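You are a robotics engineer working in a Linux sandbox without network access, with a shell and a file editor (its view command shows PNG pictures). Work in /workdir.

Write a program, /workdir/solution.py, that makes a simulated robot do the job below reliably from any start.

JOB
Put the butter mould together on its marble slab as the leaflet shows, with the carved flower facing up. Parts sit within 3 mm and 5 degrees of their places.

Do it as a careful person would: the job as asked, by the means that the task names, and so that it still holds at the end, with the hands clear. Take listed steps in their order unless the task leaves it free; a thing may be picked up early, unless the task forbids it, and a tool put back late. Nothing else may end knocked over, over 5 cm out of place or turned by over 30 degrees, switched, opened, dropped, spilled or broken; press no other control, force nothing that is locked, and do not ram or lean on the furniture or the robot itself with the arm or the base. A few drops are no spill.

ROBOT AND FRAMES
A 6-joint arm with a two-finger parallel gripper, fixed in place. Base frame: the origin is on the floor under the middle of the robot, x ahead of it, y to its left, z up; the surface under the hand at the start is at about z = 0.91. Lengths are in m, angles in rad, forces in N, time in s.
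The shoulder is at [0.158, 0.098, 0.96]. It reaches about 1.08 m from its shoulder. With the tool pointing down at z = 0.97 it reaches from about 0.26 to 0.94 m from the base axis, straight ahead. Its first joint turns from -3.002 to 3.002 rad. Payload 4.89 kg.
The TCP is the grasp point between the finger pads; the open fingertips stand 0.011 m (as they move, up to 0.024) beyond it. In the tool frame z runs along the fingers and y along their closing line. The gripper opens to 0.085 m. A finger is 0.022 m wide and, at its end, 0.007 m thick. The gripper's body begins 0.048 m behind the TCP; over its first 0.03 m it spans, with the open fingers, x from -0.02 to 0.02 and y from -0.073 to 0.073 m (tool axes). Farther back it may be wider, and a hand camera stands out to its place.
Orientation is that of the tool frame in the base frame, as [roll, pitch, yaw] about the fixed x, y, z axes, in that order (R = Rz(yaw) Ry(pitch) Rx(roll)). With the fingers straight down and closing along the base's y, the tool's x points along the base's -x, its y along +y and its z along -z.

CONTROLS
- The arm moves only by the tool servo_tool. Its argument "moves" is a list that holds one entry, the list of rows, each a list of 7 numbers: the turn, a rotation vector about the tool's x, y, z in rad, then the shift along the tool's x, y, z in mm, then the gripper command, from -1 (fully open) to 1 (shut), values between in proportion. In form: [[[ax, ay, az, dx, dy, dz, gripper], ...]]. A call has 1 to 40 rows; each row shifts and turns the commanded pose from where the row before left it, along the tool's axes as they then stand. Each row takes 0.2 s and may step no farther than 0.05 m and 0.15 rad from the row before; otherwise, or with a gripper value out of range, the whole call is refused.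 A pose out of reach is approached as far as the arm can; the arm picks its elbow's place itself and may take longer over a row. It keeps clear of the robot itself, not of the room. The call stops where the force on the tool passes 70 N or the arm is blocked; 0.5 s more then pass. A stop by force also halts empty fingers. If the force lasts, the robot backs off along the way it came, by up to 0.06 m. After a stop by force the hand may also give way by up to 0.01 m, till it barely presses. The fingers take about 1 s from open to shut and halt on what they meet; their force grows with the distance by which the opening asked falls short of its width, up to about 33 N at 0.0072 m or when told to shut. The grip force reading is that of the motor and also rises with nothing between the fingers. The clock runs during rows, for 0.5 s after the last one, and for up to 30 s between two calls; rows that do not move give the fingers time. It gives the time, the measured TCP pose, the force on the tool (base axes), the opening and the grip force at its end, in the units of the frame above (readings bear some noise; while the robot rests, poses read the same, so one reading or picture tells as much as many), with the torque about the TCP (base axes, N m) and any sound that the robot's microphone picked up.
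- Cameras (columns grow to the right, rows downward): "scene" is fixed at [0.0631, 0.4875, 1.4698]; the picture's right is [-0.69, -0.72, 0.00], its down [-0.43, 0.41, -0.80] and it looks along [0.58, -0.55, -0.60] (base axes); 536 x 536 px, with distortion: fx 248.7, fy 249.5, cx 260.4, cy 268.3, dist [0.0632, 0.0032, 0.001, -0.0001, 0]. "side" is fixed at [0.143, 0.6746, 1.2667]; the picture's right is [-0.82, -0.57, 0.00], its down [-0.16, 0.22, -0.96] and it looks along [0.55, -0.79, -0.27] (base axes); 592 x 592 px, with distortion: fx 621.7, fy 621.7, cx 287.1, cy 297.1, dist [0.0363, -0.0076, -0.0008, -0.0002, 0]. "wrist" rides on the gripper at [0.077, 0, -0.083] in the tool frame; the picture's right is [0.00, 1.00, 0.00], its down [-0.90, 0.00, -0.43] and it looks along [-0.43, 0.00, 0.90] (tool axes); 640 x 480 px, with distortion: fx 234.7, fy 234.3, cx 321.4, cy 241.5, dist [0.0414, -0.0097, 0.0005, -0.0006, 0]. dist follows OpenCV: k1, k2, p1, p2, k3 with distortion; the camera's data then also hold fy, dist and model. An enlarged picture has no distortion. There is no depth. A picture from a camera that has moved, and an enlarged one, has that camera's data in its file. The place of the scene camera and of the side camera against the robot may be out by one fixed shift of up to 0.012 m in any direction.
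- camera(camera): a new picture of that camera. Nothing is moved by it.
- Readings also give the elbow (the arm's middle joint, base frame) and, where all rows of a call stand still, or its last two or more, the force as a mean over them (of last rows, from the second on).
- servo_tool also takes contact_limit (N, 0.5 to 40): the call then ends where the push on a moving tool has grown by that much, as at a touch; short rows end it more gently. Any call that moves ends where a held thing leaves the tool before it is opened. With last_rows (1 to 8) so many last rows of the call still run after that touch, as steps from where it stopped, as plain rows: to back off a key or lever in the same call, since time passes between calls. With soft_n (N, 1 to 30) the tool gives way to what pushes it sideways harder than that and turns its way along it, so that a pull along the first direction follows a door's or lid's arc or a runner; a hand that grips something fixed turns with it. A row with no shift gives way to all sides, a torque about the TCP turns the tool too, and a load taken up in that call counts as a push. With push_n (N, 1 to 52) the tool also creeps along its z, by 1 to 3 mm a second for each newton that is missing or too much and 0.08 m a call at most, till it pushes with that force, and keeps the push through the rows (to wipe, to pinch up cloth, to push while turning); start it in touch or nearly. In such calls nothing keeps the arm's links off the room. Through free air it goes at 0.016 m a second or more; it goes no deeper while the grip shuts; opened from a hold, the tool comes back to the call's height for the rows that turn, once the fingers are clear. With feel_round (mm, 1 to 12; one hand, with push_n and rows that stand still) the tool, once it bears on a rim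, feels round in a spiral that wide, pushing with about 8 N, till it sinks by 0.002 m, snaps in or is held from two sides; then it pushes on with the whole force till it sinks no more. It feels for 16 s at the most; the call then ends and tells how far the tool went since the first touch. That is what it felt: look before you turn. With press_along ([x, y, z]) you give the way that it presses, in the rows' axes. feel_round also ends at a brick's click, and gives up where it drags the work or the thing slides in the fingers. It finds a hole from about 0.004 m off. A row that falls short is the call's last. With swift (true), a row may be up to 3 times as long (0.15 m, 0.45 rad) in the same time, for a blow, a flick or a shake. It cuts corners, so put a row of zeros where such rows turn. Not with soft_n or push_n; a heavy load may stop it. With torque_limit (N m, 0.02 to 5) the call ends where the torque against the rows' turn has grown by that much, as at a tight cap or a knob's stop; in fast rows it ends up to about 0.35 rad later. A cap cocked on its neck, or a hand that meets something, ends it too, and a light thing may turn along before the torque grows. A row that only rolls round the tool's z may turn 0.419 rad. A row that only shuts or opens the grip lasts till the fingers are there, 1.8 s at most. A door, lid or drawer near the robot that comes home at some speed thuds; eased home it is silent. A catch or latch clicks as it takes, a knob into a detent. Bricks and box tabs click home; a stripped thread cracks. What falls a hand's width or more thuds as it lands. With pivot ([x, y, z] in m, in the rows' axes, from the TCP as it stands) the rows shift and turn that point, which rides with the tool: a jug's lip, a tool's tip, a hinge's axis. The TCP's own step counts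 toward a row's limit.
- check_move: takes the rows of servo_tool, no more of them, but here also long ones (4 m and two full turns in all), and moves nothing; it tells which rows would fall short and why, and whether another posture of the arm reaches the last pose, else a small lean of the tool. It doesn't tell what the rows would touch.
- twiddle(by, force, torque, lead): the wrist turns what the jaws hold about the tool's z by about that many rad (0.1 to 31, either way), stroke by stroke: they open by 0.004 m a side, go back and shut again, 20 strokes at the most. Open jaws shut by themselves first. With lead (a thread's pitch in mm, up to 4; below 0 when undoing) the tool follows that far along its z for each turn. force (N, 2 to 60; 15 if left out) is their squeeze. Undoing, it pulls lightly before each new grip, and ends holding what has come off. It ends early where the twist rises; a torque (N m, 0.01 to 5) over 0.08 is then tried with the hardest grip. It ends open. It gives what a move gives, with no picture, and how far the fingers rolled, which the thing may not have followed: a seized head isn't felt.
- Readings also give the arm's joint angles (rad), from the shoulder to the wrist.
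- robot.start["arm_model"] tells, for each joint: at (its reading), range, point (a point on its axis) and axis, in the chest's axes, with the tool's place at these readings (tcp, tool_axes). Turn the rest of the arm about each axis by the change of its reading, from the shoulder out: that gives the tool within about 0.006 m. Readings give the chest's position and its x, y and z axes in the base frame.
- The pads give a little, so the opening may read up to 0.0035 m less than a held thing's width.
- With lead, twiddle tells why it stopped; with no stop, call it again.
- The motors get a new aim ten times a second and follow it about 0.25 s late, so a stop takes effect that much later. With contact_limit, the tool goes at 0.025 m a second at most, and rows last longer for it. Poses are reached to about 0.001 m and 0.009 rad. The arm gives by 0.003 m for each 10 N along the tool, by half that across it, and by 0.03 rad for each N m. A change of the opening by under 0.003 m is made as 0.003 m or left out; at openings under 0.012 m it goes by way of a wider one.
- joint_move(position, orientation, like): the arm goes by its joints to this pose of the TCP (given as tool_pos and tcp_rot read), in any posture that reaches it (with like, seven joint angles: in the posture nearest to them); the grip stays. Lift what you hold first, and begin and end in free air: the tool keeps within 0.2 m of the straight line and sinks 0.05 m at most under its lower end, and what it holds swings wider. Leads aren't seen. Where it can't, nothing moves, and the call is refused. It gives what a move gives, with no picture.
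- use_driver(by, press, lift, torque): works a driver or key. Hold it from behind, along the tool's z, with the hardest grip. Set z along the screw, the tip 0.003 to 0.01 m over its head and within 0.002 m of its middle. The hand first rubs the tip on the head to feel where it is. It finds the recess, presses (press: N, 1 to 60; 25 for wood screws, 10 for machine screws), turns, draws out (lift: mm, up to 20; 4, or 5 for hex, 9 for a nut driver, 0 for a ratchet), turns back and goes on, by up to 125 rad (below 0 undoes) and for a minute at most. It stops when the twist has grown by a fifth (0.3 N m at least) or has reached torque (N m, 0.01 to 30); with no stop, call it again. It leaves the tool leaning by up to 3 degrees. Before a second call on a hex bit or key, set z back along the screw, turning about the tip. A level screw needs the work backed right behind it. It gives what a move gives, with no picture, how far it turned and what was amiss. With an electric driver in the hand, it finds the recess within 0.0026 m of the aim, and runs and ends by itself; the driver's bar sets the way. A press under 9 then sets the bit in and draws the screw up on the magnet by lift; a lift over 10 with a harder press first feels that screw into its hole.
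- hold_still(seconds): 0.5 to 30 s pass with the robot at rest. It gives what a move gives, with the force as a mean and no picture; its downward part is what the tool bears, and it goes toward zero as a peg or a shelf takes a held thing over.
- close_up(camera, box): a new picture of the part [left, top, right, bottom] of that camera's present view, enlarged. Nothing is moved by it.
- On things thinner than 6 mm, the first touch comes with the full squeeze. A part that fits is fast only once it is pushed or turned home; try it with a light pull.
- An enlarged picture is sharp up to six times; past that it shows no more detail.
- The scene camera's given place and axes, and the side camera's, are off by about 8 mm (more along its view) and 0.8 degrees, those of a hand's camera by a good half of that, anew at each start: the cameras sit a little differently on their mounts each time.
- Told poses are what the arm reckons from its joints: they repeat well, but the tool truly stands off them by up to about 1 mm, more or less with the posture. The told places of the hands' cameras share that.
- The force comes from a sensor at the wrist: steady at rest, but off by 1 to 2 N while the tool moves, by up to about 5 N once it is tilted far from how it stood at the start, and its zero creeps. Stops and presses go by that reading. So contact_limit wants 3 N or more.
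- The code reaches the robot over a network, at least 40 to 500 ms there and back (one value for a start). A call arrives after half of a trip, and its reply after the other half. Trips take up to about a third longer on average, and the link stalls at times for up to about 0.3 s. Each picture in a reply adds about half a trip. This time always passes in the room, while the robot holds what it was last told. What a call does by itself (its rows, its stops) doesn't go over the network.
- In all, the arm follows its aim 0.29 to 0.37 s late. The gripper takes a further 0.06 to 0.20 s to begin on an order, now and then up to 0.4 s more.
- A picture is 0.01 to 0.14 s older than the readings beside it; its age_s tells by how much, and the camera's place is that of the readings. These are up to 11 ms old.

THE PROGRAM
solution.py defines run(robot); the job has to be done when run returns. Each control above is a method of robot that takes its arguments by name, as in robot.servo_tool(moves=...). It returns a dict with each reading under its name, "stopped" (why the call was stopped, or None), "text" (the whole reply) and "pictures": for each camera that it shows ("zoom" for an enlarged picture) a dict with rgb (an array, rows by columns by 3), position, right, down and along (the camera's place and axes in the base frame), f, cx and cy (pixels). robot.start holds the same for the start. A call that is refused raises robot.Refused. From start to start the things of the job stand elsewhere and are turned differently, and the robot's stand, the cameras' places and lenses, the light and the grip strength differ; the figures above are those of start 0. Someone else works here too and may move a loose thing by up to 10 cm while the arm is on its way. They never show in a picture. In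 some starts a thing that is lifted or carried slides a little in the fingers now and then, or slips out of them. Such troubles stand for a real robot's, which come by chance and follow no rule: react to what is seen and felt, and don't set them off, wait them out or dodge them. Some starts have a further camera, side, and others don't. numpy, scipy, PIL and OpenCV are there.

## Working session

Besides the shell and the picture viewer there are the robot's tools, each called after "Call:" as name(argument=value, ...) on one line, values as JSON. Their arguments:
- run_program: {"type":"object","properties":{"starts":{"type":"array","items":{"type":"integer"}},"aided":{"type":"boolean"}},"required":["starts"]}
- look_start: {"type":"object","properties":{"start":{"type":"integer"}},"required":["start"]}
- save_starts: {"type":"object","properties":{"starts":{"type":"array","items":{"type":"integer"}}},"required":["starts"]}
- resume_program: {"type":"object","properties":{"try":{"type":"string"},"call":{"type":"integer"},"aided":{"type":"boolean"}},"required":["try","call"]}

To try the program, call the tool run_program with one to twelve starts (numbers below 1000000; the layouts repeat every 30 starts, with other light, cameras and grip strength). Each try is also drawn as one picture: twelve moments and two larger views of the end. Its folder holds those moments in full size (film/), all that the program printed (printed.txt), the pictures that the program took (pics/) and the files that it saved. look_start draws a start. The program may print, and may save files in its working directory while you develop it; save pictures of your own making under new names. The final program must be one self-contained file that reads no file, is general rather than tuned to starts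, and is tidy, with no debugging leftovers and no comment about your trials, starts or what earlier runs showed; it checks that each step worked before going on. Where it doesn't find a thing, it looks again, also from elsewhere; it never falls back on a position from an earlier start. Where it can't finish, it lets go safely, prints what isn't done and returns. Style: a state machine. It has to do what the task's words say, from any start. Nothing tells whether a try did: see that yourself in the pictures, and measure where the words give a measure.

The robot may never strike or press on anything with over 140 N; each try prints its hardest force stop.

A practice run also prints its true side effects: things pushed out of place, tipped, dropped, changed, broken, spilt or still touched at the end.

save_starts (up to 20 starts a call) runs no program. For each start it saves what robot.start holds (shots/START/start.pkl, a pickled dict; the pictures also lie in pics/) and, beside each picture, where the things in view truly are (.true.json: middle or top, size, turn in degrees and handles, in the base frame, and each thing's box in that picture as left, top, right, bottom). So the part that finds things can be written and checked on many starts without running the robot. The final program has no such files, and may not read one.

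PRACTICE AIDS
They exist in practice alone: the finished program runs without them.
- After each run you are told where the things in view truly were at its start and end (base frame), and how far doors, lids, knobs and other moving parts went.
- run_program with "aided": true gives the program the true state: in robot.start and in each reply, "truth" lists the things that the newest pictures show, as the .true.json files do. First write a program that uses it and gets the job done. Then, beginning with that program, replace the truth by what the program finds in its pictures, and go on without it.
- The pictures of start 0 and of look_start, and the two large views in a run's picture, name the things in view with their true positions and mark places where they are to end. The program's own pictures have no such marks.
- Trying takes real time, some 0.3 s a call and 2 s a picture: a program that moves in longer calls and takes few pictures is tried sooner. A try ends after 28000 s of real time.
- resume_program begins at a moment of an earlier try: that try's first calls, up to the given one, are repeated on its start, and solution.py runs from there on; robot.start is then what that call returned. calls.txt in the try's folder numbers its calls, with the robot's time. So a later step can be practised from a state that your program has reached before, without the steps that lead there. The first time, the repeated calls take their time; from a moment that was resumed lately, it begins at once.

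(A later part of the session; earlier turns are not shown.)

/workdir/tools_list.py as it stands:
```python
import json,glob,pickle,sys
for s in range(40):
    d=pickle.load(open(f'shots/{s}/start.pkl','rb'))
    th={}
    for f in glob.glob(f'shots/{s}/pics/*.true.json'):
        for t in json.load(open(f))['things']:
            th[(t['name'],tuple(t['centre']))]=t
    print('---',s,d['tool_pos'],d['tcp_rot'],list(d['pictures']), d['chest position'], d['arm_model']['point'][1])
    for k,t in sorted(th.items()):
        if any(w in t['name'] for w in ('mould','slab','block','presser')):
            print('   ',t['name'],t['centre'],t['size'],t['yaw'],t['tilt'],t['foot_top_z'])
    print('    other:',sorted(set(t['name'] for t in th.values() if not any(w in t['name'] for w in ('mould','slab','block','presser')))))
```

```bash
cd /workdir; python3 tools_list.py | sed -n '221,340p' | grep -v presser; cat > solution.py <<'E'
import numpy as np
def run(robot):
    r=robot.close_up(camera="side", box=[0,150,190,340])
    r=robot.close_up(camera="side", box=[0,160,110,270])
    r=robot.close_up(camera="side", box=[280,280,420,400])
    r=robot.close_up(camera="side", box=[60,260,200,400])
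    r=robot.close_up(camera="wrist", box=[320,160,470,300])
    print(r['text'], r['pictures'].keys())
    print({k:(v if k!='rgb' else v.shape) for k,v in r['pictures']['zoom'].items()})
E
```

```text
--- 22 [0.1938, 0.1252, 0.8675] [-3.1, -0.377, -3.133] ['scene', 'wrist', 'side'] [-0.0001, -0.0001, 0.9599] [0.0587, 0.138, 0.0]
    carved flower block [0.479, 0.35, 0.929] [0.098, 0.05, 0.018] -83.0 0 [0.92, 0.938]
    long mould wall [0.652, -0.002, 0.943] [0.136, 0.017, 0.066] -75.0 0 [0.91, 0.976]
    long mould wall [0.79, 0.009, 0.953] [0.136, 0.017, 0.066] -1.0 0 [0.92, 0.986]
    marble slab [0.409, -0.065, 0.928] [0.19, 0.13, 0.036] 25.0 0 [0.91, 0.946]
    mould collar [0.411, 0.174, 0.924] [0.162, 0.102, 0.016] 31.0 4 [0.91, 0.938]
    short mould wall [0.805, 0.05, 0.953] [0.01, 0.061, 0.066] -90.0 0 [0.92, 0.986]
    short mould wall [0.805, 0.11, 0.953] [0.01, 0.061, 0.066] -90.0 0 [0.92, 0.986]
    other: ['butter print board']
--- 23 [0.3903, 0.2235, 1.2579] [-3.141, 0.002, -3.14] ['scene', 'wrist', 'side'] [0.0001, 0.0, 0.96] [0.0256, 0.1337, 0.0]
    carved flower block [0.642, 0.209, 0.929] [0.098, 0.05, 0.018] -100.0 0 [0.92, 0.938]
    long mould wall [0.615, -0.156, 0.943] [0.136, 0.017, 0.066] -164.0 0 [0.91, 0.976]
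    long mould wall [0.798, 0.019, 0.943] [0.136, 0.017, 0.066] -92.0 0 [0.91, 0.976]
    marble slab [0.655, -0.334, 0.928] [0.19, 0.13, 0.036] 97.0 0 [0.91, 0.946]
    mould collar [0.523, 0.012, 0.924] [0.162, 0.102, 0.016] -5.0 4 [0.91, 0.938]
    short mould wall [0.933, -0.035, 0.953] [0.01, 0.061, 0.066] -85.0 0 [0.92, 0.986]
    short mould wall [0.938, -0.095, 0.953] [0.01, 0.061, 0.066] -85.0 0 [0.92, 0.986]
    other: []
--- 24 [0.4667, -0.2208, 1.2187] [-3.14, 0.0, -3.14] ['scene', 'wrist', 'side'] [-0.0, -0.0001, 0.9599] [0.1581, 0.097, 0.0]
    carved flower block [0.646, 0.183, 0.929] [0.098, 0.05, 0.018] -106.0 0 [0.92, 0.938]
    long mould wall [0.789, -0.224, 0.943] [0.136, 0.017, 0.066] -100.0 0 [0.91, 0.976]
    long mould wall [0.943, -0.26, 0.953] [0.136, 0.017, 0.066] 90.0 0 [0.92, 0.986]
    marble slab [0.611, -0.342, 0.928] [0.19, 0.13, 0.036] -115.0 0 [0.91, 0.946]
    mould collar [0.59, -0.046, 0.925] [0.162, 0.102, 0.016] -70.0 6 [0.91, 0.941]
    short mould wall [0.905, -0.15, 0.953] [0.01, 0.061, 0.066] -90.0 0 [0.92, 0.986]
    short mould wall [0.905, -0.09, 0.953] [0.01, 0.061, 0.066] -90.0 0 [0.92, 0.986]
    other: []
--- 25 [0.4479, 0.1562, 1.2362] [3.141, 0.002, 3.141] ['scene', 'wrist', 'side'] [0.0, 0.0, 0.96] [0.0523, 0.1378, 0.0]
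    carved flower block [0.649, 0.217, 0.929] [0.098, 0.05, 0.018] -86.0 0 [0.92, 0.938]
    long mould wall [0.811, -0.233, 0.943] [0.136, 0.017, 0.066] -98.0 0 [0.91, 0.976]
    long mould wall [0.869, -0.212, 0.953] [0.136, 0.017, 0.066] -90.0 0 [0.92, 0.986]
    marble slab [0.592, -0.4, 0.928] [0.19, 0.13, 0.036] -107.0 0 [0.91, 0.946]
    mould collar [0.613, -0.059, 0.924] [0.162, 0.102, 0.016] 32.0 4 [0.91, 0.938]
    short mould wall [0.907, -0.103, 0.953] [0.01, 0.061, 0.066] -90.0 0 [0.92, 0.986]
    short mould wall [0.908, -0.043, 0.953] [0.01, 0.061, 0.066] -90.0 0 [0.92, 0.986]
    other: ['butter print board']
--- 26 [0.324, -0.2865, 1.2254] [3.141, 0.0, -3.14] ['scene', 'wrist', 'side'] [-0.0001, 0.0001, 0.9598] [0.1875, 0.0529, 0.0]
    carved flower block [0.634, 0.308, 0.929] [0.098, 0.05, 0.018] -105.0 0 [0.92, 0.938]
    long mould wall [0.75, -0.019, 0.943] [0.136, 0.017, 0.066] 6.0 0 [0.91, 0.976]
    long mould wall [0.943, -0.11, 0.953] [0.136, 0.017, 0.066] 90.0 0 [0.92, 0.986]
    marble slab [0.59, -0.223, 0.928] [0.19, 0.13, 0.036] -120.0 0 [0.91, 0.946]
    mould collar [0.525, 0.033, 0.923] [0.162, 0.102, 0.016] -29.0 6 [0.91, 0.936]
    short mould wall [0.905, 0.0, 0.953] [0.01, 0.061, 0.066] -90.0 0 [0.92, 0.986]
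    short mould wall [0.905, 0.06, 0.953] [0.01, 0.061, 0.066] -90.0 0 [0.92, 0.986]
    other: []
--- 27 [0.4211, -0.3694, 1.1907] [3.142, 0.0, 3.142] ['scene', 'wrist', 'side'] [0.0, 0.0001, 0.9601] [0.1804, 0.0675, 0.0]
    carved flower block [0.538, 0.236, 0.929] [0.098, 0.05, 0.018] -74.0 0 [0.92, 0.938]
    long mould wall [0.719, -0.208, 0.943] [0.136, 0.017, 0.066] 148.0 0 [0.91, 0.976]
    long mould wall [0.749, 0.012, 0.943] [0.136, 0.017, 0.066] -83.0 0 [0.91, 0.976]
    marble slab [0.524, -0.263, 0.928] [0.19, 0.13, 0.036] 139.0 0 [0.91, 0.946]
    mould collar [0.61, -0.042, 0.925] [0.162, 0.102, 0.016] 47.0 5 [0.91, 0.94]
    short mould wall [0.855, -0.05, 0.953] [0.01, 0.061, 0.066] -90.0 0 [0.92, 0.986]
    short mould wall [0.855, 0.01, 0.953] [0.01, 0.061, 0.066] -90.0 0 [0.92, 0.986]
    other: ['dog treat']
--- 28 [0.3545, 0.268, 1.2291] [3.142, 0.0, 3.141] ['scene', 'wrist', 'side'] [-0.0, 0.0001, 0.9602] [0.0068, 0.1273, 0.0]
    carved flower block [0.513, 0.336, 0.929] [0.098, 0.05, 0.018] -87.0 0 [0.92, 0.938]
    long mould wall [0.635, -0.095, 0.943] [0.136, 0.017, 0.066] -98.0 0 [0.91, 0.976]
    long mould wall [0.767, -0.11, 0.953] [0.136, 0.017, 0.066] -90.0 0 [0.92, 0.986]
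    marble slab [0.487, -0.201, 0.928] [0.19, 0.13, 0.036] -21.0 0 [0.91, 0.946]
    mould collar [0.558, 0.071, 0.926] [0.162, 0.102, 0.016] -161.0 6 [0.91, 0.941]
    short mould wall [0.805, 0.0, 0.953] [0.01, 0.061, 0.066] -90.0 0 [0.92, 0.986]
    short mould wall [0.805, 0.06, 0.953] [0.01, 0.061, 0.066] -90.0 0 [0.92, 0.986]
    other: ['butter print board']
--- 29 [0.355, 0.2675, 1.2295] [3.141, 0.0, 3.141] ['scene', 'wrist', 'side'] [-0.0, 0.0001, 0.96] [0.0071, 0.1275, 0.0]
    carved flower block [0.576, 0.253, 0.929] [0.098, 0.05, 0.018] -94.0 0 [0.92, 0.938]
    long mould wall [0.72, -0.164, 0.943] [0.136, 0.017, 0.066] 82.0 0 [0.91, 0.976]
    long mould wall [0.843, -0.16, 0.953] [0.136, 0.017, 0.066] 90.0 0 [0.92, 0.986]
    marble slab [0.519, -0.165, 0.928] [0.19, 0.13, 0.036] -41.0 0 [0.91, 0.946]
    mould collar [0.562, 0.087, 0.928] [0.162, 0.102, 0.016] -118.0 0 [0.92, 0.936]
    short mould wall [0.805, -0.05, 0.953] [0.01, 0.061, 0.066] -90.0 0 [0.92, 0.986]
    short mould wall [0.805, 0.01, 0.953] [0.01, 0.061, 0.066] -90.0 0 [0.92, 0.986]
    other: ['butter print board']
--- 30 [0.3455, -0.3247, 1.244] [-3.141, 0.0, 3.142] ['scene', 'wrist', 'side'] [0.0001, 0.0, 0.9601] [0.1868, 0.0544, 0.0]
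    carved flower block [0.604, 0.297, 0.929] [0.098, 0.05, 0.018] -88.0 0 [0.92, 0.938]
    long mould wall [0.78, 0.133, 0.943] [0.136, 0.017, 0.066] -104.0 0 [0.91, 0.976]
    long mould wall [0.91, -0.039, 0.953] [0.136, 0.017, 0.066] -179.0 0 [0.92, 0.986]
    marble slab [0.598, -0.151, 0.928] [0.19, 0.13, 0.036] -32.0 0 [0.91, 0.946]
    mould collar [0.629, 0.083, 0.928] [0.162, 0.102, 0.016] -33.0 0 [0.92, 0.936]
    short mould wall [0.905, 0.0, 0.953] [0.01, 0.061, 0.066] -90.0 0 [0.92, 0.986]
    short mould wall [0.905, 0.06, 0.953] [0.01, 0.061, 0.066] -90.0 0 [0.92, 0.986]
    other: []
--- 31 [0.6143, -0.0298, 1.167] [3.142, -0.002, 3.142] ['scene', 'wrist', 'side'] [0.0, 0.0, 0.9601] [0.1005, 0.1319, 0.0]
    carved flower block [0.656, 0.271, 0.929] [0.098, 0.05, 0.018] -86.0 0 [0.92, 0.938]
    long mould wall [0.747, 0.098, 0.953] [0.136, 0.017, 0.066] 76.0 0 [0.92, 0.986]
    long mould wall [0.771, -0.118, 0.943] [0.136, 0.017, 0.066] 107.0 0 [0.91, 0.976]
    marble slab [0.612, -0.194, 0.928] [0.19, 0.13, 0.036] -8.0 0 [0.91, 0.946]
    mould collar [0.64, 0.043, 0.925] [0.162, 0.102, 0.016] 88.0 5 [0.91, 0.941]
    short mould wall [0.905, -0.05, 0.953] [0.01, 0.061, 0.066] -90.0 0 [0.92, 0.986]
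    short mould wall [0.905, 0.01, 0.953] [0.01, 0.061, 0.066] -90.0 0 [0.92, 0.986]
    other: ['butter print board', 'butter wall board', 'spice jar']
--- 32 [0.5052, 0.064, 1.2296] [-3.142, 0.0, -3.142] ['scene', 'wrist', 'side'] [0.0, 0.0001, 0.9598] [0.0821, 0.1362, 0.0]
    carved flower block [0.53, 0.265, 0.929] [0.098, 0.05, 0.018] -80.0 0 [0.92, 0.938]
    long mould wall [0.603, -0.109, 0.943] [0.136, 0.017, 0.066] 17.0 0 [0.91, 0.976]
    long mould wall [0.793, -0.101, 0.953] [0.136, 0.017, 0.066] -176.0 0 [0.92, 0.986]
    marble slab [0.53, -0.27, 0.928] [0.19, 0.13, 0.036] -84.0 0 [0.91, 0.946]
    mould collar [0.497, 0.063, 0.925] [0.162, 0.102, 0.016] -21.0 4 [0.91, 0.94]
    short mould wall [0.795, 0.005, 0.953] [0.01, 0.061, 0.066] -89.0 0 [0.92, 0.986]
    short mould wall [0.797, -0.055, 0.953] [0.01, 0.061, 0.066] -89.0 0 [0.92, 0.986]
    other: ['butter print board', 'spice jar']
--- 33 [0.1948, 0.1248, 0.8681] [-3.1, -0.375, -3.131] ['scene', 'wrist', 'side'] [-0.0001, -0.0, 0.9599] [0.0588, 0.138, 0.0]
    carved flower block [0.45, 0.19, 0.929] [0.098, 0.05, 0.018] -90.0 0 [0.92, 0.938]
    long mould wall [0.612, -0.28, 0.924] [0.136, 0.017, 0.066] 148.0 99 [0.91, 0.938]
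    long mould wall [0.641, -0.128, 0.951] [0.136, 0.017, 0.066] 15.0 7 [0.91, 0.992]
    marble slab [0.451, -0.185, 0.928] [0.19, 0.13, 0.036] 11.0 0 [0.91, 0.946]
    mould collar [0.459, 0.02, 0.928] [0.162, 0.102, 0.016] 143.0 0 [0.92, 0.936]
    short mould wall [0.733, -0.085, 0.953] [0.01, 0.061, 0.066] -94.0 0 [0.92, 0.986]
    short mould wall [0.737, -0.025, 0.953] [0.01, 0.061, 0.066] -94.0 0 [0.92, 0.986]
    other: ['butter print board']
```

Call:
run_program(starts=[0])

```text
start 0: the program ran to its end; ended at 3 s after 5 calls; force stops 0; side effects: none; picture: runs/003_start0/film.png
truly, at the start (base frame, m): marble slab middle [0.599, -0.151, 0.928], turned -32.0 degrees; long mould wall middle [0.91, -0.039, 0.953], turned -179.0 degrees; short mould wall middle [0.905, 0.06, 0.953], turned -90.0 degrees; long mould wall middle [0.78, 0.134, 0.943], turned -104.0 degrees; short mould wall middle [0.905, 0.0, 0.953], turned -90.0 degrees; carved flower block middle [0.604, 0.298, 0.929], turned -87.0 degrees; mould collar middle [0.629, 0.083, 0.928], turned -33.0 degrees; butter presser middle [0.686, 0.301, 0.962], turned -87.0 degrees; bread bin lid middle [0.91, -0.36, 1.119], turned 90.0 degrees; dog treat middle [0.689, -0.564, 0.928], turned -90.0 degrees; dog treat middle [0.637, -0.591, 0.928], turned -90.0 degrees
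truly, at the end (base frame, m): marble slab middle [0.599, -0.151, 0.928], turned -32.0 degrees; long mould wall middle [0.91, -0.039, 0.953], turned -179.0 degrees; short mould wall middle [0.905, 0.06, 0.953], turned -90.0 degrees; long mould wall middle [0.78, 0.134, 0.943], turned -104.0 degrees; short mould wall middle [0.905, 0.0, 0.953], turned -90.0 degrees; carved flower block middle [0.604, 0.298, 0.929], turned -87.0 degrees; mould collar middle [0.629, 0.083, 0.928], turned -33.0 degrees; butter presser middle [0.686, 0.301, 0.962], turned -87.0 degrees; bread bin lid middle [0.91, -0.36, 1.119], turned 90.0 degrees; dog treat middle [0.689, -0.564, 0.928], turned -90.0 degrees; dog treat middle [0.637, -0.591, 0.928], turned -90.0 degrees
3.44 times; it has an f, cx and cy of its own dict_keys(['zoom'])
{'position': array([ 0.4295, -0.2574,  1.2799]), 'right': array([-0.0012,  1.    , -0.0026]), 'down': array([0.9035, 0.0023, 0.4287]), 'along': array([ 0.4287, -0.0019, -0.9035]), 'f': 806.2, 'cx': 70.6, 'cy': 279.2, 'age_s': 0.137, 'rgb': (480, 640, 3)}
```

```bash
cd /workdir; ls -R runs/003_start0; cat runs/003_start0/calls.txt
```

```text
runs/003_start0:
calls.txt
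film
film.png
pics
printed.txt
solution.py

runs/003_start0/film:
00_0s.png
01_0s.png
02_0s.png
03_0s.png
04_0s.png
05_0s.png
06_3s.png
07_3s.png
08_3s.png
09_3s.png
10_3s.png
11_3s.png

runs/003_start0/pics:
000_scene.json
000_scene.png
000_side.json
000_side.png
000_wrist.json
000_wrist.png
001_zoom.json
001_zoom.png
002_zoom.json
002_zoom.png
003_zoom.json
003_zoom.png
004_zoom.json
004_zoom.png
005_zoom.json
005_zoom.png
1 0.2 s close_up
2 0.9 s close_up
3 1.7 s close_up
4 2.5 s close_up
5 3.1 s close_up
```

View /workdir/runs/003_start0/pics/001_zoom.png

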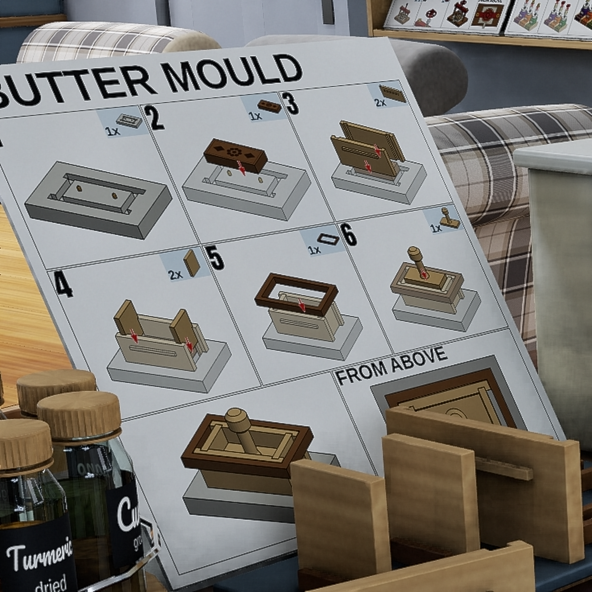

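View /workdir/runs/003_start0/pics/003_zoom.png

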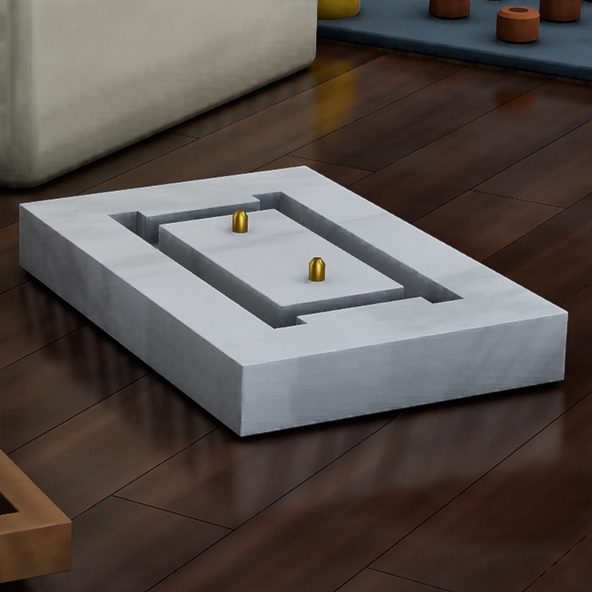

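View /workdir/runs/003_start0/pics/004_zoom.png

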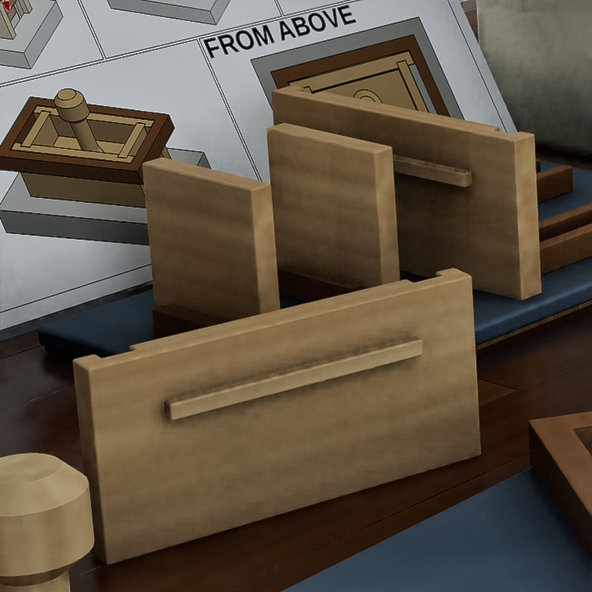

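View /workdir/runs/003_start0/pics/005_zoom.png

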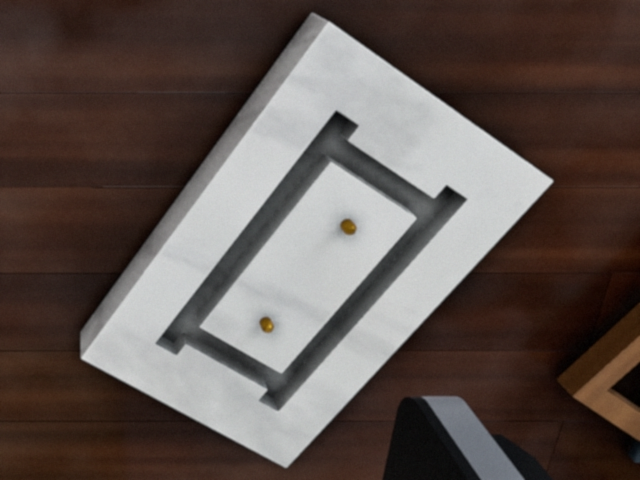

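View /workdir/runs/003_start0/film.png

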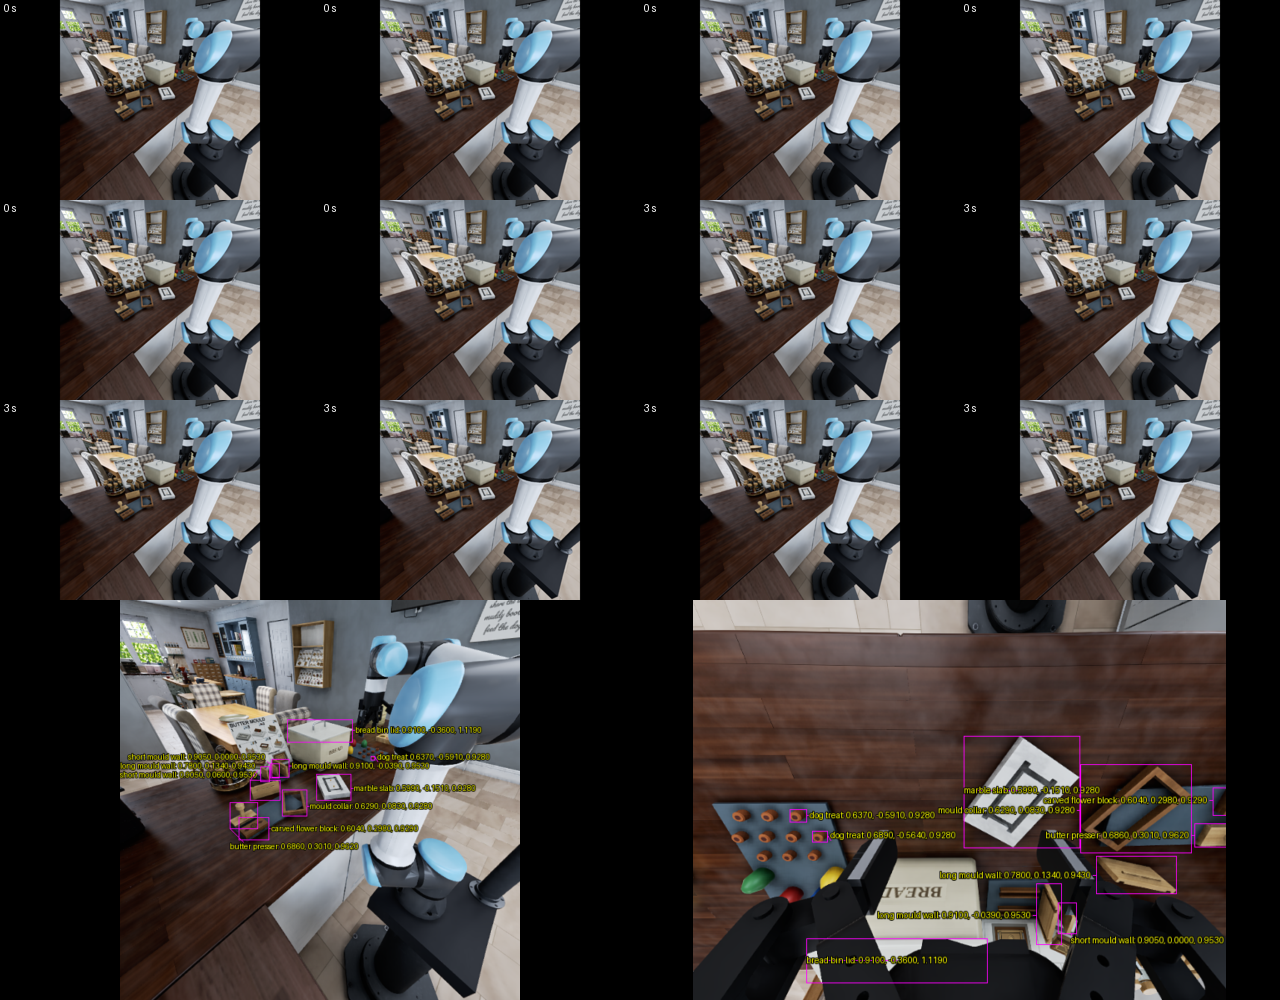

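```bash
cd /workdir; mkdir -p v; cat > mont.py <<'E'
import sys
from PIL import Image, ImageDraw
def mont(files,out,cols,size=None,labels=None,crop=None):
    ims=[Image.open(f).convert('RGB') for f in files]
    if crop: ims=[i.crop(crop) for i in ims]
    if size: ims=[i.resize((size,int(i.height*size/i.width)),Image.LANCZOS) for i in ims]
    w=max(i.width for i in ims);h=max(i.height for i in ims)
    rows=(len(ims)+cols-1)//cols
    M=Image.new('RGB',(w*cols,h*rows))
    d=ImageDraw.Draw(M)
    for k,i in enumerate(ims):
        M.paste(i,((k%cols)*w,(k//cols)*h))
        d.text(((k%cols)*w+3,(k//cols)*h+3),str(labels[k] if labels else k),fill=(255,255,0))
    M.save(out)
if __name__=='__main__':
    mont(sys.argv[4:],sys.argv[1],int(sys.argv[2]),int(sys.argv[3]) or None,[f.split('/')[-1] for f in sys.argv[4:]])
E
python3 -c "
from mont import mont
for a in range(0,30,12):
    r=range(a,min(a+12,30))
    mont([f'shots/{s}/pics/000_side.png' for s in r],f'v/side{a}.png',4,480,list(r),crop=(0,120,592,592))
    mont([f'shots/{s}/pics/000_wrist.png' for s in r],f'v/wrist{a}.png',4,480,list(r))
"
```

```text
(no output)
```

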